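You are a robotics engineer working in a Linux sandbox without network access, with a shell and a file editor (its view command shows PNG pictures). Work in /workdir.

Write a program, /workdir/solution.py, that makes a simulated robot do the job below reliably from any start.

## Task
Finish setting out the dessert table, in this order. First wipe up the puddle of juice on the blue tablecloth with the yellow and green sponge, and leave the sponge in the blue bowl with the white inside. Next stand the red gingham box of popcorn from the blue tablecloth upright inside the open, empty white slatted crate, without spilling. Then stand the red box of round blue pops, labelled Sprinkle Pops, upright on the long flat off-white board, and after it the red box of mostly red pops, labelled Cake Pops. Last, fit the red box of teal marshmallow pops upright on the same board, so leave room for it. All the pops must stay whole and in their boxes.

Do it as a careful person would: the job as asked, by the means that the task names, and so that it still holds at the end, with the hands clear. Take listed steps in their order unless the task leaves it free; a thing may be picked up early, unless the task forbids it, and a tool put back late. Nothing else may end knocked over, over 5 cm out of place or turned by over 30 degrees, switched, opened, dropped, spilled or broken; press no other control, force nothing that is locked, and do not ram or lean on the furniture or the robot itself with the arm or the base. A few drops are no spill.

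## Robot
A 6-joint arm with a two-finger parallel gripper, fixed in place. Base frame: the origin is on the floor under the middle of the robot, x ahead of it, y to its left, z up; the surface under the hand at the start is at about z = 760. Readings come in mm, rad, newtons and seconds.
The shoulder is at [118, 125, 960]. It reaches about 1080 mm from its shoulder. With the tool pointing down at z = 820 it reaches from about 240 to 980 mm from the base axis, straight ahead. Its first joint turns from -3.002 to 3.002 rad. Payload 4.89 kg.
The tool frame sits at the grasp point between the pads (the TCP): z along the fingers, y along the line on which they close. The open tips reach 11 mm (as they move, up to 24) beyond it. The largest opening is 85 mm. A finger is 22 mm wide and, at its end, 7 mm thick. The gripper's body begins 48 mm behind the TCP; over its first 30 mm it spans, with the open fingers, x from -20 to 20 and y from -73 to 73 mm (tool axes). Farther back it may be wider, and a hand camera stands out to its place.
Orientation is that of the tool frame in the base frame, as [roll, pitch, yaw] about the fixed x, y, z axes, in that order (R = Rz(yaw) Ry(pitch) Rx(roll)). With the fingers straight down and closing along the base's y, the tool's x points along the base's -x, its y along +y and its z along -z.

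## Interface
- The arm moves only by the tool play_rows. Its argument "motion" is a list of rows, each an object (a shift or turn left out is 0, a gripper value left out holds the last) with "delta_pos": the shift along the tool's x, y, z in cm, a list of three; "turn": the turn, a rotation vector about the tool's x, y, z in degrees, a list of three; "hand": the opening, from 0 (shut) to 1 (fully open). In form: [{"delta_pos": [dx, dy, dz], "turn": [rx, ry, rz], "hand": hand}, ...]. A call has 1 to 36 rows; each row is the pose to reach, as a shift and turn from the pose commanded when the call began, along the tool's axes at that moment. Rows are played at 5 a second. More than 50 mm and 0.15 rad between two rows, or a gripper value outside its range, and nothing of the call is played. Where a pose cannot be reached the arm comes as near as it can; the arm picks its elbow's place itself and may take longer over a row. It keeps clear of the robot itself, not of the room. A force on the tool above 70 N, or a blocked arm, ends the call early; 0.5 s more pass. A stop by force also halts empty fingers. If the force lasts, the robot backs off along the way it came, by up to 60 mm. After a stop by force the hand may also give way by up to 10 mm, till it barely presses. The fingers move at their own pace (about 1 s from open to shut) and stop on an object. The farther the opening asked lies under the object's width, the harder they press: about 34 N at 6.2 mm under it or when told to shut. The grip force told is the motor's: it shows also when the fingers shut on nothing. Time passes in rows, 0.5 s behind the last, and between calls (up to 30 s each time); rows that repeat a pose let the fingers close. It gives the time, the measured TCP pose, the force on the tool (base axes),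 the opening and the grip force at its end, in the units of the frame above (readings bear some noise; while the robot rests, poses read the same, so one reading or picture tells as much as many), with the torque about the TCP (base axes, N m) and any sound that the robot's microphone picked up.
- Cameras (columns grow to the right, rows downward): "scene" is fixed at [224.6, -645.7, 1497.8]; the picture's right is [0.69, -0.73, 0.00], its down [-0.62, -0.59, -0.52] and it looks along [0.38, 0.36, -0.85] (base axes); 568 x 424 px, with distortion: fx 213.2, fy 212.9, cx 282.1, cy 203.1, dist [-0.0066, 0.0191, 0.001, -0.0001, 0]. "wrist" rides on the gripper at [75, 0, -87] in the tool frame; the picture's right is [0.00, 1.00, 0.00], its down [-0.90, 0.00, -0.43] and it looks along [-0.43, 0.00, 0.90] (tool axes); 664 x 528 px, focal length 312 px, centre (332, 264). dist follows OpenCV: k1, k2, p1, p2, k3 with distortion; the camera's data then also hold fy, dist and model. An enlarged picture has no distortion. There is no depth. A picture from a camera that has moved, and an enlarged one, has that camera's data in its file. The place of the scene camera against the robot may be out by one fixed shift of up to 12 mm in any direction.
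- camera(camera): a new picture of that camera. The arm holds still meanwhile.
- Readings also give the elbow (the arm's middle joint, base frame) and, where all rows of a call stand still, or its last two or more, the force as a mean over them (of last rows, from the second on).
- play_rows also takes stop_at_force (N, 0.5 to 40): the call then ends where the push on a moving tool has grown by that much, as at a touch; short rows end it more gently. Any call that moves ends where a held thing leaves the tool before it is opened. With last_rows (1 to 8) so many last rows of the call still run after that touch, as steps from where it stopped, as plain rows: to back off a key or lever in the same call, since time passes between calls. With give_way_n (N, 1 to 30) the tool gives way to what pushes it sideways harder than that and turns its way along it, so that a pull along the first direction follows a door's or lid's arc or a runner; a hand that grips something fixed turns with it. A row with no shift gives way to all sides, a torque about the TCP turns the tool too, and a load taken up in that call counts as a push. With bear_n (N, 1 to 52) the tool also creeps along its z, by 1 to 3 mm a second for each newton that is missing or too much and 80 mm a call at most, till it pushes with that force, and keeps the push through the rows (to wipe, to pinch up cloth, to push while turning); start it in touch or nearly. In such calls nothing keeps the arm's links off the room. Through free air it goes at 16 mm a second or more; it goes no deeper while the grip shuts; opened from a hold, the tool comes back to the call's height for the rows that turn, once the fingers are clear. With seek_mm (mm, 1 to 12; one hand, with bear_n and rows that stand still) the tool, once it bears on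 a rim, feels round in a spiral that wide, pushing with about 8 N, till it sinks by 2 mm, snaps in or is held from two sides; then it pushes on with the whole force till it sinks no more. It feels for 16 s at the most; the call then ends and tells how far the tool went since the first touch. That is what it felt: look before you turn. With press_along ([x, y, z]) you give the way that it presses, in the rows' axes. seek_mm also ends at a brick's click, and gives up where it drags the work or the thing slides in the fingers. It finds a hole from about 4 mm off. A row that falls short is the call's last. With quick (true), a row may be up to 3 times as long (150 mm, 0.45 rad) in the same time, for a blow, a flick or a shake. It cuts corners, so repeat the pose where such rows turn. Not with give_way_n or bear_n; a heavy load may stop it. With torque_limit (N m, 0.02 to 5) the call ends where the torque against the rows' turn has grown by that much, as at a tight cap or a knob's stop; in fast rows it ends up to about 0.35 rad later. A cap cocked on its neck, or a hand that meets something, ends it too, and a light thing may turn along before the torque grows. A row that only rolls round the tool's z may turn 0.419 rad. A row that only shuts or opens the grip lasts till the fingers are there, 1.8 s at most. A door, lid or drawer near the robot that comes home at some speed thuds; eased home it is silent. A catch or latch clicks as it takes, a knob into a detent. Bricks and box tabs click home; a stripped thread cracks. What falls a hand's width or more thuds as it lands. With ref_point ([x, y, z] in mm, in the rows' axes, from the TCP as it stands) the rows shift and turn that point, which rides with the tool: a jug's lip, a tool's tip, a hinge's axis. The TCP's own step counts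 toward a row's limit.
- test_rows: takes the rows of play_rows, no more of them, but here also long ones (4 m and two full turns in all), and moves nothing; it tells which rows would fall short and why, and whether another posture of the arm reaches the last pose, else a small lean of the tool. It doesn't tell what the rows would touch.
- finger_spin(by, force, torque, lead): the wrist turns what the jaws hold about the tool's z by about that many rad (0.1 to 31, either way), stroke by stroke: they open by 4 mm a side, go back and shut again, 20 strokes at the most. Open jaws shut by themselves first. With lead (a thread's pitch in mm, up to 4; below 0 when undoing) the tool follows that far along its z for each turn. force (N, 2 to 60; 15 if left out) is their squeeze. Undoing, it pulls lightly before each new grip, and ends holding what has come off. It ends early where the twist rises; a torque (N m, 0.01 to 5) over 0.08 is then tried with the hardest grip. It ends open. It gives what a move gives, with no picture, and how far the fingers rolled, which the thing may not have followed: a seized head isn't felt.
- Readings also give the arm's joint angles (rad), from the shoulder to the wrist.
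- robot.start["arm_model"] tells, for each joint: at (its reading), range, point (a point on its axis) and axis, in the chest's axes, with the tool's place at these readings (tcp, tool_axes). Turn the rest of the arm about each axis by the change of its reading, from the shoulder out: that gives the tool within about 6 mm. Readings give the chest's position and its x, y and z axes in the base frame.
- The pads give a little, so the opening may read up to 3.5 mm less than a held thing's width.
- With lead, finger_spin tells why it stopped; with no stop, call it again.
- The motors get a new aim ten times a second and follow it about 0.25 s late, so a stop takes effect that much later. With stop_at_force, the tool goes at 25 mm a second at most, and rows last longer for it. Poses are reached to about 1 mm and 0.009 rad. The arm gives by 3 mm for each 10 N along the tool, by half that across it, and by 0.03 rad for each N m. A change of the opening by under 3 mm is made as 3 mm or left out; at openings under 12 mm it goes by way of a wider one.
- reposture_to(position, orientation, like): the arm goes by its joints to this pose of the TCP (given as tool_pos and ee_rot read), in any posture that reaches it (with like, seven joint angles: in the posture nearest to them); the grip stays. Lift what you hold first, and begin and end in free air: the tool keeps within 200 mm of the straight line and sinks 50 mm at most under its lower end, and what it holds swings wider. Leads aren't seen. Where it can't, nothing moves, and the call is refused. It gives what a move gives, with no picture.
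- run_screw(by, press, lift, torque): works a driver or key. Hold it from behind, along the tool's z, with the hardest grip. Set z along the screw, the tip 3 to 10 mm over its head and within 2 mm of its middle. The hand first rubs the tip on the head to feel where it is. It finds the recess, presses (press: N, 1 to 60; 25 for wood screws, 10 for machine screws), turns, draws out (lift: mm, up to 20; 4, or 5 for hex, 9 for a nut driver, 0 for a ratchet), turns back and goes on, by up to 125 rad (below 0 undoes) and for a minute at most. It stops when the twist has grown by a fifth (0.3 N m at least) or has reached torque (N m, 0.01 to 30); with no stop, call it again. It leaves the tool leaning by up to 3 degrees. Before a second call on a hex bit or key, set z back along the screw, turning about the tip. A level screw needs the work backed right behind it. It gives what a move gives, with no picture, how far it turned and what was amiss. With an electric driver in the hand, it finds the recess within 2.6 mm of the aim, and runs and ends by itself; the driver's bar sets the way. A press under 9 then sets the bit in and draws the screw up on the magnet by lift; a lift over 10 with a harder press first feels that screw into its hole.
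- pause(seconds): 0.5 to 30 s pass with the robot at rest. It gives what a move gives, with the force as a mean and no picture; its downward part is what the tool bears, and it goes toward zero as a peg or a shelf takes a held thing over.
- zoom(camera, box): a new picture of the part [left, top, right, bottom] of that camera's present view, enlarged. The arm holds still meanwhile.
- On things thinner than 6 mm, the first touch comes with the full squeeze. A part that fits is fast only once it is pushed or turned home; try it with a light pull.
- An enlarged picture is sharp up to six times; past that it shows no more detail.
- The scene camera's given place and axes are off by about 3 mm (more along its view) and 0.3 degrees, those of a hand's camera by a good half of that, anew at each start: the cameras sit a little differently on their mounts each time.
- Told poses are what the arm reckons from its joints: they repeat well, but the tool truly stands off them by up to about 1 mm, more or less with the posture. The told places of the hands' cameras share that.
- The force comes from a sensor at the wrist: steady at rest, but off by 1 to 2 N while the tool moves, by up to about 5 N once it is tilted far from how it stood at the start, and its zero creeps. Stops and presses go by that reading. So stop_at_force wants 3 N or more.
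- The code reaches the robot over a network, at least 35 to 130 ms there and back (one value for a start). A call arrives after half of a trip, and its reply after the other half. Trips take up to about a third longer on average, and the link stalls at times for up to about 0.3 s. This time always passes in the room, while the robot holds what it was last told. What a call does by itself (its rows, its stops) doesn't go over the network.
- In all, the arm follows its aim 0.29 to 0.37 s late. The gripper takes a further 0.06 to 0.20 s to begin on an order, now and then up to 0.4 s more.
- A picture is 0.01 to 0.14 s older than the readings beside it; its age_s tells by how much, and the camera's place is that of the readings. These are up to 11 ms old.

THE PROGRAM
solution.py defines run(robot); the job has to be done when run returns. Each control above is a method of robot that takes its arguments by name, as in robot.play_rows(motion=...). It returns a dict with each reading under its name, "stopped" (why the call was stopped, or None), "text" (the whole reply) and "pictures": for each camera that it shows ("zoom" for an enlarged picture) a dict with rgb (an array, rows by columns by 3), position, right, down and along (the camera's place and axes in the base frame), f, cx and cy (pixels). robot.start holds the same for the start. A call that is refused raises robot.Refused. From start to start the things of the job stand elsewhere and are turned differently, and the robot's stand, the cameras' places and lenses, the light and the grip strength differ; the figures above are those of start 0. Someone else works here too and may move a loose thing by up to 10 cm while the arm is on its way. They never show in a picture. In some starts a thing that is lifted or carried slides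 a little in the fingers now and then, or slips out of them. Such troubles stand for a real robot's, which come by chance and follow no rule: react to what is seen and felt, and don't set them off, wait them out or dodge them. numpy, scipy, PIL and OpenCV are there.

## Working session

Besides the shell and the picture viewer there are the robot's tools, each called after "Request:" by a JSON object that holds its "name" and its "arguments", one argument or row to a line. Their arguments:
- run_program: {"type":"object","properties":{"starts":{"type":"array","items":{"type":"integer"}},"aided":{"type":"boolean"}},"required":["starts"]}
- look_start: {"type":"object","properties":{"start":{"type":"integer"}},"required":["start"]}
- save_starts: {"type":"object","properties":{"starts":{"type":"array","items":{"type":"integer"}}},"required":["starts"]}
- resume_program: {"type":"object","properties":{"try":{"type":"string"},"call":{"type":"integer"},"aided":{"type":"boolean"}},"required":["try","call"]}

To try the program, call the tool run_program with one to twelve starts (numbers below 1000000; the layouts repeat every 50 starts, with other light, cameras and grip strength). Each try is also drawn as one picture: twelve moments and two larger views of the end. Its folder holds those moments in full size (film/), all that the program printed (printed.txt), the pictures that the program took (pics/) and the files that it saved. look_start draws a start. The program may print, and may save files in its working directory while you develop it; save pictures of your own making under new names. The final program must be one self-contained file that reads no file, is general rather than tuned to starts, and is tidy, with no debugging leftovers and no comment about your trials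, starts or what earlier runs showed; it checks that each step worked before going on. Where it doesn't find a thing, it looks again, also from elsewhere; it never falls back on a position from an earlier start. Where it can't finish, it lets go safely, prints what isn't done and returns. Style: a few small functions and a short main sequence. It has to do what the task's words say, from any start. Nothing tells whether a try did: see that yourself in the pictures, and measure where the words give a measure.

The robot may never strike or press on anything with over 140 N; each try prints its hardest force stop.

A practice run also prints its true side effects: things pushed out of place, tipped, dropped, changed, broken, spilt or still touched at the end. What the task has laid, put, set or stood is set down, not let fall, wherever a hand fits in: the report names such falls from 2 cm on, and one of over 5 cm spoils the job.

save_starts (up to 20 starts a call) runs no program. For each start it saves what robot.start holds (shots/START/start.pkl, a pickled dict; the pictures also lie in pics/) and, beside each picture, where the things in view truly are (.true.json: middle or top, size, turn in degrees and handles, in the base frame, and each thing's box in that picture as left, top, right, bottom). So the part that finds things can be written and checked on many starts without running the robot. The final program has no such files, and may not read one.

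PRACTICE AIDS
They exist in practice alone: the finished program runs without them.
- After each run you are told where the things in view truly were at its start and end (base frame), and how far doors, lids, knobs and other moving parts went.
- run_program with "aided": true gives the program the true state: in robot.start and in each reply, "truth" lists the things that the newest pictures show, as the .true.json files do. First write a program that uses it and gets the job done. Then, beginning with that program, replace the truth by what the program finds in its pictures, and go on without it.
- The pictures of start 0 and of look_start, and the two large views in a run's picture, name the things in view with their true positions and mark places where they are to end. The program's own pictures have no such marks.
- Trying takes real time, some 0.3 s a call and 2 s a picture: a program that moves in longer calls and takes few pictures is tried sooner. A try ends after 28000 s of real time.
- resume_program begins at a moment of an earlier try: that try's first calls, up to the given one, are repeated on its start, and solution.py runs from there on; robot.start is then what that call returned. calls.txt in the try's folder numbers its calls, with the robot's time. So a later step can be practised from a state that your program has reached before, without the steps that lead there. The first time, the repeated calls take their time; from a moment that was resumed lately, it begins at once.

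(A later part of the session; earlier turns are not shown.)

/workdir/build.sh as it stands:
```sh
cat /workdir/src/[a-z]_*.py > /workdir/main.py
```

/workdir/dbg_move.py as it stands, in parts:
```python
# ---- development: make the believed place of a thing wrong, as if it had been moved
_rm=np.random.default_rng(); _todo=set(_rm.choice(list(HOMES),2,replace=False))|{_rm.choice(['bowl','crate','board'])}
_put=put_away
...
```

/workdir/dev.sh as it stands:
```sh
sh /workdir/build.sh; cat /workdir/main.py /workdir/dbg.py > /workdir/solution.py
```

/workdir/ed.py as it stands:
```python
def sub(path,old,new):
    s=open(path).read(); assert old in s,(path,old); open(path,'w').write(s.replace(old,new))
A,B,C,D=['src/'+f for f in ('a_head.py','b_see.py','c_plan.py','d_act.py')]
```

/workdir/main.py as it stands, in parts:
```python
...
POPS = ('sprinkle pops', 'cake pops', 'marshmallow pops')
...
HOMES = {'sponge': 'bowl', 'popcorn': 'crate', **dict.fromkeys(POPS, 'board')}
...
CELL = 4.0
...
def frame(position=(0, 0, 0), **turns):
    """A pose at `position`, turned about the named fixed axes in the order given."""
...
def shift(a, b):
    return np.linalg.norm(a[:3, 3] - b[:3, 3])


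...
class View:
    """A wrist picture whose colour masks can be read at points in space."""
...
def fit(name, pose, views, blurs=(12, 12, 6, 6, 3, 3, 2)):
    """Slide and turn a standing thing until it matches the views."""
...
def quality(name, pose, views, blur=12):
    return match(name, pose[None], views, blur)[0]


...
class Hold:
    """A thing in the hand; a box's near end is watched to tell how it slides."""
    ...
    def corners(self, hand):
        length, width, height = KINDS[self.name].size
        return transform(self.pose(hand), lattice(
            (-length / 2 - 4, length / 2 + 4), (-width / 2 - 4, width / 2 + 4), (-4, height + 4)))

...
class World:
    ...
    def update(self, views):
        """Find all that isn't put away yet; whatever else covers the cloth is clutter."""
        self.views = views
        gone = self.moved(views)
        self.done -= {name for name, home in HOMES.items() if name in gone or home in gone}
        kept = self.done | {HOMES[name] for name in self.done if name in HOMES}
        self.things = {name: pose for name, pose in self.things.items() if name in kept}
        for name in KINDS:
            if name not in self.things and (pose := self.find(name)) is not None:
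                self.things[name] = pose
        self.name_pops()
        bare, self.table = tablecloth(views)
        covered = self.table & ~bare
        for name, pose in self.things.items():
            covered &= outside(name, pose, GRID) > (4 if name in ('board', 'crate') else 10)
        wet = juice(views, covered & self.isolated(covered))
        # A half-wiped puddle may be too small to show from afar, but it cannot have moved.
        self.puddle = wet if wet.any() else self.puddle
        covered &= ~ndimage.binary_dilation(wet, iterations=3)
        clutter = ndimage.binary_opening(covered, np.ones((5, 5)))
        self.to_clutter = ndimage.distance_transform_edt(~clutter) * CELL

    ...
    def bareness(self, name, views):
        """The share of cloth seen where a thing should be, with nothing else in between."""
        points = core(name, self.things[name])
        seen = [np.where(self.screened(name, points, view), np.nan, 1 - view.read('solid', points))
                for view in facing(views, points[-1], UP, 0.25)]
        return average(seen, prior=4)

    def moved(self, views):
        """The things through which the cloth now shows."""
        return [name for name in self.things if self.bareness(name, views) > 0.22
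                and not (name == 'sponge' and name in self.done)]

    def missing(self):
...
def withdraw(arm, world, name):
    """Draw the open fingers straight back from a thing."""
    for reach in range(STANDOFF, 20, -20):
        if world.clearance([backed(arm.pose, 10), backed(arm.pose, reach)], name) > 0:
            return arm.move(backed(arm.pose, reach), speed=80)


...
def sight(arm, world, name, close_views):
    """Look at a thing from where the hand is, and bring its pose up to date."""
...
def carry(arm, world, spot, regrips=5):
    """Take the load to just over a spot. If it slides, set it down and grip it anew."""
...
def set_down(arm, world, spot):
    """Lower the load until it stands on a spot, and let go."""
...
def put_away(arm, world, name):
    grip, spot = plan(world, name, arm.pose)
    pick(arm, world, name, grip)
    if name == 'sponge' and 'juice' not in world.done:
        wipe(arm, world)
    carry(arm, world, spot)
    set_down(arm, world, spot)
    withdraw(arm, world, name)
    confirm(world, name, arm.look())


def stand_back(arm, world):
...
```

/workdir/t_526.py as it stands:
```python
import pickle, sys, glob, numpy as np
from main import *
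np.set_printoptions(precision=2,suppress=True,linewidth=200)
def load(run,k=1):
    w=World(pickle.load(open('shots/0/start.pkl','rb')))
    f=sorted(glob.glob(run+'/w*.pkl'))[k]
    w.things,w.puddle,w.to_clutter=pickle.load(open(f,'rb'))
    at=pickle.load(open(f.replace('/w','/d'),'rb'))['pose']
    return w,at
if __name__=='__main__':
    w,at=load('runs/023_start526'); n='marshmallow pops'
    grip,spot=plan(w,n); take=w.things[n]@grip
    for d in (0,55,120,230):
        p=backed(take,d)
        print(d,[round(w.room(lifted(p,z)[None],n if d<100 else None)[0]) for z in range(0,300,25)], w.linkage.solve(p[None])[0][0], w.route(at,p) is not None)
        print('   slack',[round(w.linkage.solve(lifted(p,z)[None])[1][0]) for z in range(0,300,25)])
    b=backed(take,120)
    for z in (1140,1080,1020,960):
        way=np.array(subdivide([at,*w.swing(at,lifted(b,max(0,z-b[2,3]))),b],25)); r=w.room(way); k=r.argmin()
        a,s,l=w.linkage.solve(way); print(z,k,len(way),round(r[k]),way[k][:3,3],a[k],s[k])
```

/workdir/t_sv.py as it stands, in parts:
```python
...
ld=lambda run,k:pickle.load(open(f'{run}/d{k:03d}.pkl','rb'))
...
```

```bash
cd /workdir; sed "s/|{_rm.choice(\['bowl','crate','board'\])}/|{'bowl',_rm.choice(['crate','board'])}/; s/list(HOMES),2,replace=False/list(HOMES)[1:],1,replace=False/" dbg_move.py > dbg_move2.py; head -4 dbg_move2.py; sh dev.sh; cat dbg_move2.py >> solution.py
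```

```text
# ---- development: make the believed place of a thing wrong, as if it had been moved
_rm=np.random.default_rng(); _todo=set(_rm.choice(list(HOMES)[1:],1,replace=False))|{'bowl',_rm.choice(['crate','board'])}
```

Request:
{"name": "run_program", "arguments": {
  "starts": [900,901,902,903,904,905,906,907]
}}

```text
start 900: the program ran to its end; ended at 670 s after 294 calls; force stops 0; side effects: none; picture: runs/043_start900/film.png
truly, at the start (base frame, mm): sponge middle [208.0, -293.0, 776.0]; gingham popcorn box middle [46.0, -457.0, 842.0], turned -52.0 degrees; right popcorn crate top [577.0, -832.0, 766.0], turned -157.0 degrees; sprinkle pop box middle [615.0, -403.0, 816.0], turned -135.0 degrees; long white board middle [839.0, -517.0, 764.0], turned -135.0 degrees; cake pop box middle [707.0, -240.0, 816.0], turned -135.0 degrees; marshmallow pop box middle [403.0, -403.0, 816.0], turned -135.0 degrees; marshmallow pop middle [391.0, -395.0, 865.0], turned -135.0 degrees; marshmallow pop middle [404.0, -425.0, 868.0], turned -135.0 degrees; marshmallow pop middle [407.0, -378.0, 864.0], turned -135.0 degrees; marshmallow pop middle [359.0, -428.0, 864.0], turned -134.0 degrees; marshmallow pop middle [420.0, -408.0, 866.0], turned -135.0 degrees; marshmallow pop middle [388.0, -440.0, 865.0], turned -136.0 degrees; marshmallow pop middle [376.0, -411.0, 859.0], turned -134.0 degrees; marshmallow pop middle [436.0, -392.0, 862.0], turned -134.0 degrees; marshmallow pop middle [425.0, -362.0, 859.0], turned -136.0 degrees
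truly, at the end (base frame, mm): sponge middle [781.0, 232.0, 784.0]; gingham popcorn box middle [624.0, -813.0, 848.0], turned 114.0 degrees; right popcorn crate top [577.0, -832.0, 766.0], turned -157.0 degrees; sprinkle pop box middle [754.0, -602.0, 825.0], turned 134.0 degrees; long white board middle [839.0, -517.0, 764.0], turned -135.0 degrees; cake pop box middle [921.0, -436.0, 825.0], turned 134.0 degrees; marshmallow pop box middle [837.0, -517.0, 825.0], turned 135.0 degrees; blue sprinkle cake pop middle [725.0, -606.0, 882.0], turned 134.0 degrees; blue sprinkle cake pop middle [747.0, -629.0, 883.0], turned 135.0 degrees; blue sprinkle cake pop middle [745.0, -572.0, 873.0], turned 142.0 degrees; blue sprinkle cake pop middle [769.0, -650.0, 884.0], turned 136.0 degrees; marshmallow pop middle [800.0, -501.0, 874.0], turned 134.0 degrees; chocolate cake pop middle [768.0, -596.0, 869.0], turned 134.0 degrees; marshmallow pop middle [815.0, -517.0, 877.0], turned 135.0 degrees; marshmallow pop middle [812.0, -472.0, 873.0], turned 136.0 degrees; marshmallow pop middle [831.0, -533.0, 875.0], turned 135.0 degrees
truly, parts that move: right large pinwheel vanes turns from 0 (shut) to 360 (open) degrees: -0 at the start, -0 to -0 on the way, -0 at the end
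FAKE bowl 47
Looking again: the bowl is no longer where it was.
Looking again: not found: bowl.
FAKE crate 52
FAKE cake pops 46
Looking again: the cake pops is no longer where it was.
The dessert table is set out.

start 901: the program ran to its end; ended at 610 s after 256 calls; force stops 0; side effects: none; picture: runs/043_start901/film.png
truly, at the start (base frame, mm): sponge middle [290.0, -344.0, 776.0]; spare bowl top [617.0, 43.0, 768.0], turned -38.0 degrees; gingham popcorn box middle [71.0, -494.0, 842.0], turned 117.0 degrees; sprinkle pop box middle [615.0, -403.0, 816.0], turned -135.0 degrees; long white board middle [839.0, -517.0, 764.0], turned -135.0 degrees; cake pop box middle [707.0, -240.0, 816.0], turned -135.0 degrees; marshmallow pop box middle [403.0, -403.0, 816.0], turned -135.0 degrees; red cake pop middle [730.0, -197.0, 861.0], turned -136.0 degrees; red cake pop middle [700.0, -227.0, 855.0], turned -135.0 degrees; red cake pop middle [722.0, -249.0, 864.0], turned -135.0 degrees; red cake pop middle [747.0, -224.0, 862.0], turned -134.0 degrees; blue sprinkle cake pop middle [697.0, -274.0, 863.0], turned -136.0 degrees; serving bowl middle [617.0, 43.0, 810.0], turned -38.0 degrees; blue sprinkle cake pop middle [663.0, -388.0, 875.0], turned -134.0 degrees; chocolate cake pop middle [609.0, -389.0, 860.0], turned -135.0 degrees; blue sprinkle cake pop middle [642.0, -409.0, 874.0], turned -135.0 degrees
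truly, at the end (base frame, mm): sponge middle [621.0, 43.0, 784.0]; gingham popcorn box middle [574.0, -831.0, 848.0], turned -66.0 degrees; sprinkle pop box middle [756.0, -599.0, 825.0], turned 135.0 degrees; long white board middle [839.0, -517.0, 764.0], turned -135.0 degrees; cake pop box middle [925.0, -434.0, 825.0], turned 135.0 degrees; marshmallow pop box middle [840.0, -516.0, 825.0], turned 135.0 degrees; blue sprinkle cake pop middle [728.0, -603.0, 882.0], turned 135.0 degrees; blue sprinkle cake pop middle [750.0, -625.0, 883.0], turned 135.0 degrees; blue sprinkle cake pop middle [747.0, -569.0, 873.0], turned 137.0 degrees; blue sprinkle cake pop middle [772.0, -647.0, 884.0], turned 136.0 degrees; chocolate cake pop middle [770.0, -592.0, 869.0], turned 135.0 degrees; marshmallow pop middle [803.0, -500.0, 874.0], turned 134.0 degrees; marshmallow pop middle [818.0, -517.0, 877.0], turned 136.0 degrees; marshmallow pop middle [835.0, -533.0, 875.0], turned 135.0 degrees; marshmallow pop middle [815.0, -471.0, 873.0], turned 136.0 degrees; wrapped sailboat biscuit middle [595.0, -645.0, 831.0], turned -168.0 degrees
truly, parts that move: right medium pinwheel vanes turns from 0 (shut) to 360 (open) degrees: 0 at the start, 0 to 0 on the way, 0 at the end
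FAKE bowl 71
Looking again: the bowl is no longer where it was.
FAKE board 82
Looking again: the board is no longer where it was.
FAKE marshmallow pops 95
Looking again: the marshmallow pops is no longer where it was.
The dessert table is set out.

start 902: the program ran to its end; ended at 623 s after 272 calls; force stops 0; side effects: none; picture: runs/043_start902/film.png
truly, at the start (base frame, mm): sponge middle [277.0, -317.0, 776.0]; spare bowl top [691.0, 128.0, 768.0], turned 140.0 degrees; gingham popcorn box middle [115.0, -542.0, 842.0], turned -148.0 degrees; right popcorn crate top [577.0, -832.0, 766.0], turned -157.0 degrees; sprinkle pop box middle [615.0, -403.0, 816.0], turned -135.0 degrees; long white board middle [839.0, -517.0, 764.0], turned -135.0 degrees; cake pop box middle [707.0, -240.0, 816.0], turned -135.0 degrees; marshmallow pop box middle [403.0, -403.0, 816.0], turned -135.0 degrees; red cake pop middle [730.0, -197.0, 861.0], turned -136.0 degrees; red cake pop middle [700.0, -227.0, 855.0], turned -135.0 degrees; red cake pop middle [722.0, -249.0, 864.0], turned -135.0 degrees; red cake pop middle [747.0, -224.0, 862.0], turned -134.0 degrees; blue sprinkle cake pop middle [697.0, -274.0, 863.0], turned -136.0 degrees; blue sprinkle cake pop middle [663.0, -388.0, 875.0], turned -134.0 degrees; chocolate cake pop middle [609.0, -389.0, 860.0], turned -135.0 degrees; blue sprinkle cake pop middle [642.0, -409.0, 874.0], turned -135.0 degrees
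truly, at the end (base frame, mm): gingham popcorn box middle [575.0, -827.0, 848.0], turned -66.0 degrees; sprinkle pop box middle [761.0, -605.0, 825.0], turned 133.0 degrees; long white board middle [839.0, -517.0, 764.0], turned -135.0 degrees; cake pop box middle [923.0, -433.0, 825.0], turned 134.0 degrees; marshmallow pop box middle [837.0, -512.0, 825.0], turned 136.0 degrees; blue sprinkle cake pop middle [733.0, -608.0, 882.0], turned 133.0 degrees; blue sprinkle cake pop middle [754.0, -631.0, 883.0], turned 134.0 degrees; blue sprinkle cake pop middle [752.0, -575.0, 873.0], turned 134.0 degrees; blue sprinkle cake pop middle [775.0, -653.0, 884.0], turned 135.0 degrees; marshmallow pop middle [800.0, -497.0, 874.0], turned 135.0 degrees; chocolate cake pop middle [775.0, -599.0, 869.0], turned 133.0 degrees; marshmallow pop middle [816.0, -513.0, 877.0], turned 136.0 degrees; marshmallow pop middle [832.0, -529.0, 874.0], turned 136.0 degrees; marshmallow pop middle [812.0, -468.0, 873.0], turned 136.0 degrees; wrapped sailboat biscuit middle [595.0, -645.0, 831.0], turned -168.0 degrees; marshmallow pop middle [829.0, -485.0, 868.0], turned 136.0 degrees
truly, parts that move: right medium pinwheel vanes turns from 0 (shut) to 360 (open) degrees: 0 at the start, 0 to 0 on the way, 0 at the end
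FAKE bowl 50
Looking again: the bowl is no longer where it was.
FAKE popcorn 80
Looking again: the popcorn is no longer where it was.
FAKE board 72
Looking again: the board is no longer where it was.
The dessert table is set out.

start 903: the program ran to its end; ended at 700 s after 318 calls; force stops 0; side effects: none; picture: runs/043_start903/film.png
truly, at the start (base frame, mm): sponge middle [385.0, -204.0, 776.0]; spare bowl top [699.0, 116.0, 768.0], turned 44.0 degrees; gingham popcorn box middle [211.0, -300.0, 842.0], turned -38.0 degrees; sprinkle pop box middle [651.0, -368.0, 816.0], turned -135.0 degrees; long white board middle [874.0, -482.0, 764.0], turned -135.0 degrees; cake pop box middle [743.0, -205.0, 816.0], turned -135.0 degrees; marshmallow pop box middle [438.0, -368.0, 816.0], turned -135.0 degrees; marshmallow pop middle [394.0, -392.0, 864.0], turned -134.0 degrees; marshmallow pop middle [423.0, -405.0, 865.0], turned -136.0 degrees; marshmallow pop middle [411.0, -375.0, 859.0], turned -134.0 degrees; marshmallow pop middle [439.0, -389.0, 868.0], turned -135.0 degrees; marshmallow pop middle [426.0, -359.0, 865.0], turned -135.0 degrees; marshmallow pop middle [443.0, -343.0, 864.0], turned -135.0 degrees; marshmallow pop middle [455.0, -373.0, 866.0], turned -135.0 degrees; marshmallow pop middle [471.0, -356.0, 862.0], turned -134.0 degrees; marshmallow pop middle [460.0, -327.0, 859.0], turned -136.0 degrees
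truly, at the end (base frame, mm): sponge middle [697.0, 112.0, 784.0]; spare bowl top [699.0, 116.0, 768.0], turned 44.0 degrees; gingham popcorn box middle [609.0, -792.0, 848.0], turned 114.0 degrees; sprinkle pop box middle [790.0, -563.0, 825.0], turned 134.0 degrees; long white board middle [874.0, -482.0, 764.0], turned -135.0 degrees; cake pop box middle [955.0, -393.0, 825.0], turned 135.0 degrees; marshmallow pop box middle [872.0, -477.0, 825.0], turned 135.0 degrees; blue sprinkle cake pop middle [761.0, -567.0, 882.0], turned 134.0 degrees; blue sprinkle cake pop middle [784.0, -589.0, 883.0], turned 135.0 degrees; blue sprinkle cake pop middle [780.0, -533.0, 873.0], turned 136.0 degrees; blue sprinkle cake pop middle [805.0, -611.0, 884.0], turned 136.0 degrees; chocolate cake pop middle [803.0, -557.0, 869.0], turned 134.0 degrees; marshmallow pop middle [835.0, -462.0, 874.0], turned 135.0 degrees; marshmallow pop middle [850.0, -478.0, 877.0], turned 136.0 degrees; marshmallow pop middle [867.0, -494.0, 874.0], turned 135.0 degrees; marshmallow pop middle [847.0, -433.0, 873.0], turned 135.0 degrees
truly, parts that move: right medium pinwheel vanes turns from 0 (shut) to 360 (open) degrees: 0 at the start, 0 to 0 on the way, 0 at the end; right small pinwheel vanes turns from 0 (shut) to 360 (open) degrees: 0 at the start, 0 to 0 on the way, 0 at the end
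FAKE bowl 25
FAKE popcorn 44
Looking again: the popcorn is no longer where it was.
FAKE crate 41
Looking again: the popcorn would not go down on its spot.
The dessert table is set out.

start 904: the program ran to its end; ended at 631 s after 280 calls; force stops 0; side effects: none; picture: runs/043_start904/film.png
truly, at the start (base frame, mm): sponge middle [415.0, -238.0, 776.0]; spare bowl top [721.0, 28.0, 768.0], turned -135.0 degrees; gingham popcorn box middle [290.0, -342.0, 842.0], turned -123.0 degrees; sprinkle pop box middle [651.0, -438.0, 816.0], turned -135.0 degrees; long white board middle [874.0, -553.0, 764.0], turned -135.0 degrees; cake pop box middle [743.0, -276.0, 816.0], turned -135.0 degrees; marshmallow pop box middle [439.0, -438.0, 816.0], turned -135.0 degrees; marshmallow pop middle [394.0, -463.0, 864.0], turned -134.0 degrees; marshmallow pop middle [426.0, -430.0, 865.0], turned -135.0 degrees; marshmallow pop middle [411.0, -446.0, 859.0], turned -134.0 degrees; marshmallow pop middle [439.0, -460.0, 868.0], turned -135.0 degrees; marshmallow pop middle [423.0, -475.0, 865.0], turned -136.0 degrees; marshmallow pop middle [443.0, -414.0, 864.0], turned -135.0 degrees; marshmallow pop middle [455.0, -444.0, 866.0], turned -135.0 degrees; marshmallow pop middle [460.0, -397.0, 859.0], turned -136.0 degrees; marshmallow pop middle [472.0, -427.0, 862.0], turned -134.0 degrees
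truly, at the end (base frame, mm): sponge middle [721.0, 27.0, 784.0]; spare bowl top [721.0, 28.0, 768.0], turned -135.0 degrees; gingham popcorn box middle [613.0, -865.0, 848.0], turned 113.0 degrees; sprinkle pop box middle [792.0, -634.0, 825.0], turned 135.0 degrees; long white board middle [874.0, -553.0, 764.0], turned -135.0 degrees; cake pop box middle [960.0, -468.0, 825.0], turned 135.0 degrees; marshmallow pop box middle [876.0, -552.0, 825.0], turned 134.0 degrees; blue sprinkle cake pop middle [763.0, -638.0, 882.0], turned 135.0 degrees; blue sprinkle cake pop middle [782.0, -604.0, 873.0], turned 139.0 degrees; blue sprinkle cake pop middle [786.0, -661.0, 883.0], turned 135.0 degrees; marshmallow pop middle [839.0, -536.0, 874.0], turned 134.0 degrees; blue sprinkle cake pop middle [807.0, -682.0, 884.0], turned 136.0 degrees; chocolate cake pop middle [805.0, -627.0, 869.0], turned 135.0 degrees; marshmallow pop middle [854.0, -552.0, 877.0], turned 135.0 degrees; marshmallow pop middle [852.0, -507.0, 873.0], turned 135.0 degrees; marshmallow pop middle [870.0, -568.0, 874.0], turned 135.0 degrees
truly, parts that move: right medium pinwheel vanes turns from 0 (shut) to 360 (open) degrees: 0 at the start, 0 to 0 on the way, 0 at the end
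FAKE bowl 67
Looking again: the bowl is no longer where it was.
FAKE sprinkle pops 47
Looking again: the sprinkle pops is no longer where it was.
FAKE board 97
Looking again: the board is no longer where it was.
The dessert table is set out.

start 905: the program ran to its end; ended at 822 s after 339 calls; force stops 0; side effects: none; picture: runs/043_start905/film.png
truly, at the start (base frame, mm): sponge middle [262.0, -352.0, 776.0]; spare bowl top [648.0, 88.0, 768.0], turned -45.0 degrees; gingham popcorn box middle [108.0, -439.0, 842.0], turned -60.0 degrees; right popcorn crate top [612.0, -797.0, 766.0], turned -157.0 degrees; sprinkle pop box middle [651.0, -368.0, 816.0], turned -135.0 degrees; long white board middle [874.0, -482.0, 764.0], turned -135.0 degrees; cake pop box middle [743.0, -205.0, 816.0], turned -135.0 degrees; marshmallow pop box middle [438.0, -368.0, 816.0], turned -135.0 degrees; wrapped lifebuoy biscuit middle [288.0, -694.0, 831.0], turned -164.0 degrees; marshmallow pop middle [394.0, -392.0, 864.0], turned -134.0 degrees; wrapped lifebuoy biscuit middle [289.0, -694.0, 813.0], turned -167.0 degrees; marshmallow pop middle [423.0, -405.0, 865.0], turned -136.0 degrees; marshmallow pop middle [411.0, -375.0, 859.0], turned -134.0 degrees; wrapped sailboat biscuit middle [289.0, -694.0, 795.0], turned -168.0 degrees; marshmallow pop middle [439.0, -389.0, 868.0], turned -135.0 degrees; striped menu card middle [370.0, -588.0, 799.0], turned -166.0 degrees
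truly, at the end (base frame, mm): sponge middle [586.0, 51.0, 811.0]; spare bowl top [641.0, 84.0, 768.0], turned -48.0 degrees; gingham popcorn box middle [108.0, -439.0, 842.0], turned -60.0 degrees; right popcorn crate top [612.0, -797.0, 766.0], turned -157.0 degrees; sprinkle pop box middle [651.0, -368.0, 816.0], turned -135.0 degrees; long white board middle [874.0, -482.0, 764.0], turned -135.0 degrees; cake pop box middle [743.0, -205.0, 816.0], turned -135.0 degrees; marshmallow pop box middle [438.0, -368.0, 816.0], turned -135.0 degrees; wrapped lifebuoy biscuit middle [288.0, -694.0, 831.0], turned -164.0 degrees; shredded paper tuft middle [412.0, -1011.0, 1006.0], turned -157.0 degrees; wrapped lifebuoy biscuit middle [289.0, -694.0, 813.0], turned -167.0 degrees; wrapped sailboat biscuit middle [289.0, -694.0, 795.0], turned -168.0 degrees; wrapped whale biscuit middle [403.0, -664.0, 831.0], turned -164.0 degrees; shredded paper tuft middle [523.0, -964.0, 1006.0], turned -157.0 degrees; wrapped sailboat biscuit middle [289.0, -693.0, 777.0], turned -167.0 degrees; striped tent card middle [174.0, -914.0, 801.0], turned -157.0 degrees
FAKE bowl 71
FAKE popcorn 82
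Looking again: the popcorn is no longer where it was.
Looking again: not found: sponge.
Looking again: not found: sponge.
Looking again: not found: sponge.
Looking again: not found: sponge.
Looking again: not found: sponge.
Looking again: not found: sponge.
Looking again: not found: sponge.
Looking again: not found: sponge.
Looking again: not found: sponge.
Looking again: not found: sponge.
Looking again: not found: sponge.
Looking again: not found: sponge.
Looking again: not found: sponge.
Looking again: not found: sponge.
Not done: sponge, popcorn, sprinkle pops, cake pops, marshmallow pops

start 906: the program ran to its end; ended at 635 s after 281 calls; force stops 0; side effects: none; picture: runs/043_start906/film.png
truly, at the start (base frame, mm): sponge middle [407.0, -337.0, 776.0]; spare bowl top [686.0, -7.0, 768.0], turned -135.0 degrees; gingham popcorn box middle [286.0, -472.0, 842.0], turned -139.0 degrees; sprinkle pop box middle [615.0, -474.0, 816.0], turned -135.0 degrees; long white board middle [839.0, -588.0, 764.0], turned -135.0 degrees; cake pop box middle [707.0, -311.0, 816.0], turned -135.0 degrees; marshmallow pop box middle [403.0, -474.0, 816.0], turned -135.0 degrees; marshmallow pop middle [391.0, -465.0, 865.0], turned -135.0 degrees; marshmallow pop middle [407.0, -449.0, 864.0], turned -135.0 degrees; marshmallow pop middle [404.0, -495.0, 868.0], turned -135.0 degrees; marshmallow pop middle [420.0, -479.0, 866.0], turned -135.0 degrees; marshmallow pop middle [436.0, -462.0, 862.0], turned -134.0 degrees; marshmallow pop middle [425.0, -433.0, 859.0], turned -136.0 degrees; marshmallow pop middle [388.0, -511.0, 865.0], turned -136.0 degrees; marshmallow pop middle [359.0, -498.0, 864.0], turned -134.0 degrees; marshmallow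 pop middle [376.0, -481.0, 859.0], turned -134.0 degrees
truly, at the end (base frame, mm): sponge middle [684.0, -12.0, 785.0]; gingham popcorn box middle [577.0, -903.0, 848.0], turned 112.0 degrees; sprinkle pop box middle [757.0, -676.0, 825.0], turned 133.0 degrees; long white board middle [839.0, -588.0, 764.0], turned -135.0 degrees; cake pop box middle [925.0, -508.0, 825.0], turned 134.0 degrees; marshmallow pop box middle [841.0, -591.0, 825.0], turned 133.0 degrees; blue sprinkle cake pop middle [728.0, -679.0, 882.0], turned 133.0 degrees; blue sprinkle cake pop middle [748.0, -646.0, 873.0], turned 134.0 degrees; blue sprinkle cake pop middle [750.0, -703.0, 883.0], turned 134.0 degrees; marshmallow pop middle [805.0, -574.0, 874.0], turned 132.0 degrees; chocolate cake pop middle [770.0, -670.0, 869.0], turned 133.0 degrees; marshmallow pop middle [820.0, -591.0, 877.0], turned 133.0 degrees; blue sprinkle cake pop middle [770.0, -725.0, 884.0], turned 135.0 degrees; marshmallow pop middle [818.0, -546.0, 873.0], turned 134.0 degrees; marshmallow pop middle [835.0, -608.0, 875.0], turned 133.0 degrees; wrapped sailboat biscuit middle [595.0, -716.0, 831.0], turned -168.0 degrees
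FAKE bowl 24
Looking again: the bowl is no longer where it was.
FAKE board 39
Looking again: the board is no longer where it was.
FAKE marshmallow pops 54
Looking again: the marshmallow pops is no longer where it was.
The dessert table is set out.

start 907: the program ran to its end; ended at 620 s after 276 calls; force stops 0; side effects: none; picture: runs/043_start907/film.png
truly, at the start (base frame, mm): sponge middle [269.0, -288.0, 776.0]; gingham popcorn box middle [79.0, -472.0, 842.0], turned 12.0 degrees; sprinkle pop box middle [651.0, -438.0, 816.0], turned -135.0 degrees; long white board middle [874.0, -553.0, 764.0], turned -135.0 degrees; cake pop box middle [743.0, -276.0, 816.0], turned -135.0 degrees; marshmallow pop box middle [439.0, -438.0, 816.0], turned -135.0 degrees; marshmallow pop middle [443.0, -414.0, 864.0], turned -135.0 degrees; marshmallow pop middle [426.0, -430.0, 865.0], turned -135.0 degrees; marshmallow pop middle [460.0, -397.0, 859.0], turned -136.0 degrees; marshmallow pop middle [411.0, -446.0, 859.0], turned -134.0 degrees; marshmallow pop middle [394.0, -463.0, 864.0], turned -134.0 degrees; marshmallow pop middle [439.0, -460.0, 868.0], turned -135.0 degrees; marshmallow pop middle [455.0, -444.0, 866.0], turned -135.0 degrees; marshmallow pop middle [472.0, -427.0, 862.0], turned -134.0 degrees; marshmallow pop middle [423.0, -475.0, 865.0], turned -136.0 degrees; blue sprinkle cake pop middle [621.0, -448.0, 864.0], turned -134.0 degrees
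truly, at the end (base frame, mm): sponge middle [726.0, 31.0, 785.0]; gingham popcorn box middle [610.0, -861.0, 848.0], turned 114.0 degrees; sprinkle pop box middle [793.0, -634.0, 825.0], turned 133.0 degrees; long white board middle [874.0, -553.0, 764.0], turned -135.0 degrees; cake pop box middle [959.0, -467.0, 825.0], turned 135.0 degrees; marshmallow pop box middle [875.0, -550.0, 825.0], turned 135.0 degrees; blue sprinkle cake pop middle [764.0, -637.0, 882.0], turned 133.0 degrees; blue sprinkle cake pop middle [784.0, -604.0, 873.0], turned 133.0 degrees; blue sprinkle cake pop middle [785.0, -660.0, 883.0], turned 133.0 degrees; marshmallow pop middle [839.0, -534.0, 874.0], turned 134.0 degrees; blue sprinkle cake pop middle [806.0, -683.0, 884.0], turned 135.0 degrees; chocolate cake pop middle [806.0, -628.0, 869.0], turned 133.0 degrees; marshmallow pop middle [854.0, -550.0, 877.0], turned 135.0 degrees; marshmallow pop middle [851.0, -505.0, 873.0], turned 136.0 degrees; marshmallow pop middle [870.0, -566.0, 875.0], turned 135.0 degrees; wrapped sailboat biscuit middle [631.0, -680.0, 831.0], turned -168.0 degrees
FAKE bowl 48
FAKE board 67
Looking again: the board is no longer where it was.
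FAKE marshmallow pops 51
Looking again: the marshmallow pops is no longer where it was.
The dessert table is set out.
```

```bash
cd /workdir; cat > t_bowl.py <<'EOF'
from t_sv import *
from t_526 import load
runs=[r for p in sys.argv[1:] for r in sorted(glob.glob(p)) if glob.glob(r+'/d001.pkl') and len(glob.glob(r+'/w*.pkl'))==1]
for run in runs:
    w,_=load(run,0); k=int(glob.glob(run+'/w*.pkl')[0][-7:-4]); V=[]; b=w.things['bowl']
    while True:
        k+=1; d=ld(run,k)
        if d['hold']:
            n,g=d['hold']; h=Hold(n,d['pose']@np.linalg.inv(g),d['pose']); V.append((View(d['pic'],h.corners(d['pose'])),d['pose']))
        elif V: break
    s=''
    for v,p in V[-4:-1]:
        f=fit('bowl',b,[v]); s+=' | r%.0f z%.0f q%.2f sh%.0f'%(np.linalg.norm((p-b)[:2,3]),p[2,3],quality('bowl',f,[v]),shift(f,b))
    v=V[-2][0]; bad=[]
    for dd in (30,50,70):
        for a in range(0,360,45):
            fk=b@frame((dd*np.cos(np.radians(a)),dd*np.sin(np.radians(a)),0)); f=fit('bowl',fk,[v])
            bad.append(quality('bowl',f,[v])>=0.25 and shift(f,fk)<=20)
    print(run[5:],s,'missed',np.reshape(bad,(3,-1)).sum(1))
EOF
python t_bowl.py 'runs/032_*' 'runs/031_*' 'runs/030_*' 'runs/038_*'; grep -n "update\|TROUBLE" runs/043_start900/log.txt | cut -c1-330; cat runs/043_start900/printed.txt | head -3
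```

```text
032_start700  | r278 z1018 q0.11 sh18 | r131 z1016 q0.00 sh0 | r1 z1016 q0.57 sh4 missed [0 0 0]
032_start703  | r250 z1020 q0.15 sh1 | r91 z1021 q0.46 sh2 | r0 z1020 q0.52 sh2 missed [0 0 0]
032_start704  | r63 z1021 q0.74 sh5 | r26 z1020 q0.79 sh5 | r1 z1020 q0.77 sh5 missed [0 0 0]
032_start706  | r160 z1019 q0.22 sh4 | r68 z1020 q0.48 sh2 | r1 z1020 q0.71 sh2 missed [0 0 0]
032_start708  | r172 z1018 q0.00 sh4 | r53 z1018 q0.35 sh1 | r0 z1018 q0.49 sh1 missed [0 0 0]
032_start715  | r218 z1020 q0.26 sh8 | r157 z1019 q0.47 sh6 | r10 z1021 q0.60 sh2 missed [1 0 0]
032_start717  | r159 z1019 q0.00 sh1 | r48 z1018 q0.54 sh1 | r0 z1019 q0.48 sh2 missed [0 0 0]
032_start718  | r68 z1020 q0.52 sh2 | r19 z1019 q0.48 sh1 | r0 z1020 q0.55 sh1 missed [0 0 0]
032_start724  | r165 z1020 q0.07 sh3 | r74 z1020 q0.44 sh5 | r0 z1020 q0.68 sh4 missed [0 0 0]
032_start741  | r335 z1018 q0.33 sh13 | r149 z1018 q0.59 sh5 | r1 z1017 q0.61 sh3 missed [1 0 0]
032_start744  | r253 z1017 q0.66 sh5 | r133 z1018 q0.38 sh7 | r1 z1018 q0.58 sh8 missed [0 0 0]
031_start520  | r161 z1020 q0.18 sh3 | r84 z1020 q0.09 sh3 | r0 z1020 q0.75 sh4 missed [0 0 0]
031_start624  | r166 z1020 q0.06 sh7 | r75 z1020 q0.39 sh6 | r0 z1020 q0.67 sh7 missed [0 0 0]
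031_start651  | r94 z1020 q0.32 sh3 | r39 z1020 q0.59 sh4 | r1 z1021 q0.50 sh5 missed [0 0 0]
031_start652  | r163 z1018 q0.04 sh4 | r74 z1018 q0.47 sh2 | r1 z1017 q0.67 sh4 missed [0 0 0]
031_start654  | r136 z1020 q0.53 sh7 | r69 z1021 q0.79 sh8 | r1 z1021 q0.79 sh9 missed [0 0 0]
030_start520  | r151 z1020 q0.18 sh2 | r71 z1020 q0.37 sh3 | r1 z1020 q0.70 sh4 missed [0 0 0]
030_start543  | r329 z1020 q0.60 sh5 | r185 z1020 q0.65 sh4 | r1 z1020 q0.44 sh7 missed [0 0 0]
030_start546  | r58 z1020 q0.76 sh2 | r26 z1020 q0.79 sh2 | r1 z1020 q0.80 sh3 missed [0 0 0]
030_start547  | r139 z1019 q0.48 sh4 | r72 z1020 q0.78 sh4 | r0 z1020 q0.78 sh5 missed [0 0 0]
030_start606  | r334 z1020 q0.33 sh7 | r129 z1019 q0.54 sh6 | r1 z1020 q0.59 sh2 missed [0 0 0]
030_start624  | r163 z1020 q0.07 sh7 | r79 z1020 q0.34 sh6 | r1 z1020 q0.67 sh7 missed [0 0 0]
038_start820  | r122 z1020 q0.10 sh8 | r53 z1021 q0.38 sh5 | r0 z1020 q0.75 sh6 missed [0 0 0]
038_start825  | r54 z1020 q0.57 sh5 | r24 z1020 q0.46 sh5 | r1 z1020 q0.46 sh6 missed [0 0 0]
12:update bowl(782 234 760 0.0)0.59 crat(576 -831 760 23.5)0.72 boar(838 -517 760 45.2)0.46 spon(211 -290 760 146.2)0.84 popc(50 -454 760 127.0)0.44 cake(705 -235 760 44.3)0.43 spri(614 -396 760 42.8)0.49 mars(405 -398 760 43.9)0.52 puddle 8096
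62:TROUBLE in carry the bowl is no longer where it was
97:update crat(576 -828 760 23.9)0.71 boar(840 -514 760 45.0)0.37 spon(211 -291 760 145.8)0.82 popc(52 -457 760 127.4)0.44 mars(405 -398 760 41.8)0.34 cake(706 -235 760 45.6)0.49 spri(615 -399 760 45.0)0.58 puddle 0
109:update bowl(783 234 760 0.0)0.66 crat(576 -829 760 23.7)0.65 boar(838 -518 760 45.0)0.41 spon(210 -290 760 145.3)0.85 popc(51 -455 760 127.4)0.40 mars(405 -399 760 43.6)0.49 spri(614 -396 760 43.6)0.51 cake(707 -236 760 47.0)0.53 puddle 352
255:TROUBLE in pick the cake pops is no longer where it was
269:update bowl(783 234 760 0.0)0.54 crat(625 -814 760 23.7)0.08 boar(838 -518 760 45.0)0.31 spon(785 233 768 59.6)0.56 popc(625 -814 766 -66.3)0.06 spri(756 -600 769 -46.1)0.53 cake(705 -236 760 44.2)0.44 mars(405 -398 760 44.2)0.52 puddle 352
FAKE bowl 47
Looking again: the bowl is no longer where it was.
Looking again: not found: bowl.
```

```bash
cd /workdir; grep -h "^update" runs/0[2-4]*/log.txt | awk '{print $NF}' | sort -n | uniq -c | awk '{printf "%s x%s; ",$2,$1}' | cut -c1-700; echo
cat > t_bowl2.py <<'EOF'
from t_sv import *
for run in sorted(glob.glob('runs/04[1-3]_*')):
    W=sorted(glob.glob(run+'/w*.pkl')); b=pickle.load(open(W[0],'rb'))[0]['bowl']; s=''
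    for f in sorted(glob.glob(run+'/d*.pkl')):
        d=pickle.load(open(f,'rb')); p=d['pose']
        if d['hold'] and d['hold'][0]=='sponge' and np.linalg.norm((p-b)[:2,3])<30 and p[2,3]>860:
            n,g=d['hold']; h=Hold(n,p@np.linalg.inv(g),p); v=View(d['pic'],h.corners(p)); ff=fit('bowl',b,[v])
            s+=' | r%.0f z%.0f q%.2f sh%.0f'%(np.linalg.norm((p-b)[:2,3]),p[2,3],quality('bowl',ff,[v]),shift(ff,b))
    print(run[5:],s)
EOF
python t_bowl2.py
```

```text
0 x150; 80 x4; 160 x1; 176 x1; 224 x1; 240 x2; 272 x5; 304 x4; 352 x2; 400 x1; 432 x1; 464 x3; 544 x1; 7504 x1; 7664 x1; 7680 x1; 7712 x3; 7728 x1; 7744 x4; 7776 x3; 7824 x2; 7840 x1; 7856 x2; 7872 x3; 7888 x2; 7904 x5; 7920 x5; 7936 x7; 7952 x6; 7968 x4; 7984 x4; 8000 x5; 8016 x7; 8032 x5; 8048 x7; 8064 x2; 8080 x4; 8096 x7; 8112 x3; 8128 x5; 8144 x2; 8160 x4; 8176 x6; 8192 x5; 8208 x4; 8224 x3; 8240 x3; 8256 x4; 8272 x2; 8304 x1; 8368 x1; 8432 x2; 8544 x1; 8560 x1; 8576 x1; 8640 x1; 8864 x1; 8896 x2; 9008 x1; 9056 x1; 9120 x2; 9136 x1; 9232 x4; 9280 x1; 9296 x1; 9312 x2; 9328 x1; 9376 x3; 

041_start830  | r1 z953 q0.55 sh0
041_start831  | r1 z1018 q0.55 sh2
041_start833  | r1 z1017 q0.55 sh4
041_start835  | r17 z1020 q0.72 sh1
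041_start836 
041_start837  | r0 z1019 q0.56 sh8
041_start838  | r3 z1017 q0.57 sh3
041_start840 
042_start836  | r1 z1020 q0.75 sh3
042_start840  | r0 z1020 q0.71 sh3
042_start842  | r1 z1019 q0.78 sh1
042_start843  | r0 z1021 q0.43 sh3
042_start844 
042_start846  | r19 z1020 q0.78 sh3
042_start847  | r1 z1020 q0.76 sh5
042_start848  | r1 z1019 q0.56 sh5
043_start900  | r0 z956 q0.40 sh5
043_start901  | r1 z1019 q0.57 sh2
043_start902  | r1 z909 q0.38 sh4
043_start903  | r25 z1021 q0.50 sh1
043_start904  | r1 z955 q0.51 sh3
043_start905 
043_start906  | r2 z1020 q0.48 sh2
043_start907  | r11 z893 q0.37 sh1
```

```bash
cd /workdir; cat > e62.py <<'EOF'
from ed import *
sub(C,"""        self.done -= {name for name, home in HOMES.items() if name in gone or home in gone}
        kept = self.done | {HOMES[name] for name in self.done if name in HOMES}
""","""        self.done -= {name for name in POPS if name in gone or 'board' in gone}
        kept = self.done | ({HOMES[name] for name in self.done if name in HOMES} - set(gone))
""")
sub(C,"""        # A half-wiped puddle may be too small to show from afar, but it cannot have moved.
        self.puddle = wet if wet.any() else self.puddle
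        covered &= ~ndimage.binary_dilation(wet, iterations=3)
""","""        # A half-wiped puddle may be too small to tell from afar, but it cannot have moved.
        if wet.sum() * CELL ** 2 > 2000:
            self.puddle = wet
        covered &= ~ndimage.binary_dilation(self.puddle, iterations=3)
""")
sub(C,"""        \"\"\"The things through which the cloth now shows.\"\"\"
        return [name for name in self.things if self.bareness(name, views) > 0.22
                and not (name == 'sponge' and name in self.done)]
""","""        \"\"\"The things through which the cloth now shows, but for those left in bowl and crate.\"\"\"
        return [name for name in self.things
                if name not in self.done - set(POPS) and self.bareness(name, views) > 0.22]
""")
sub(D,"""    carry(arm, world, spot)
    set_down(arm, world, spot)
    withdraw(arm, world, name)
    confirm""","""    carry(arm, world, spot)
    if name == 'sponge':
        sight(arm, world, 'bowl', [])
    set_down(arm, world, spot)
    withdraw(arm, world, name)
    confirm""")
EOF
python e62.py; sh build.sh; awk 'length>100' main.py
for n in popcorn sponge sprinkle cake marsh; do echo -n "$n: "; grep -h "^confirm $n" runs/0[2-4]*/log.txt | awk '{print $NF}' | sort -n | awk '{a[NR]=$1} END{print NR, a[1],a[2],a[3],a[4],a[5],"med",a[int(NR/2)]}'; done; grep -l "TROUBLE in confirm" runs/0[2-4]*/log.txt
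sed -i "s/list(HOMES)\[1:\],1,replace=False))|{'bowl',_rm.choice(\['crate','board'\])}/list(HOMES)[1:],1,replace=False))|{'bowl',_rm.choice(['crate','board'])}/" dbg_move2.py; sh dev.sh; cat dbg_move2.py >> solution.py
```

```text
popcorn: 104 0.21 0.25 0.27 0.29 0.29 med 0.67
sponge: 109 0.44 0.44 0.47 0.48 0.49 med 0.67
sprinkle: 104 0.70 0.71 0.71 0.72 0.72 med 0.73
cake: 101 0.67 0.68 0.69 0.69 0.69 med 0.71
marsh: 99 0.66 0.66 0.68 0.69 0.70 med 0.73
```

```bash
cd /workdir; grep "^confirm popcorn" runs/0[2-4]*/log.txt | sed -E 's/runs\/([0-9]+)_start([0-9]+).* ([0-9.]+)$/\1 \2 \3/' | awk '{a[$1]=a[$1]" "$3} END{for(k in a) print k,a[k]}' | sort
```

```text
020  0.37 0.31 0.34 0.71 0.21
021  0.66 0.43 0.45 0.33 0.29 0.38
022  0.51 0.25 0.31 0.51 0.30 0.30 0.36 0.79 0.29 0.27
023  0.84 0.60 0.67 0.68 0.67 0.45 0.38 0.61 0.73 0.73 0.76 0.67
027  0.80 0.73 0.66 0.64 0.67 0.87
028  0.79 0.67 0.80 0.73 0.72 0.60
029  0.52 0.72 0.64 0.67 0.61 0.70 0.59 0.85 0.82 0.78
030  0.73 0.74 0.60 0.74 0.81 0.84
031  0.80 0.74 0.73 0.73 0.53 0.93
032  0.60 0.64 0.74 0.83 0.60 0.98 0.83 0.80 0.85 0.73 0.67 0.62
037  0.73
038  0.66 0.74
041  0.97 0.66 0.65 0.61 0.58 0.73 0.60
042  0.58 0.59 0.60 0.70 0.54 0.67 0.89 0.80
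043  0.60 0.73 0.60 0.75 0.46 0.80 0.57
```

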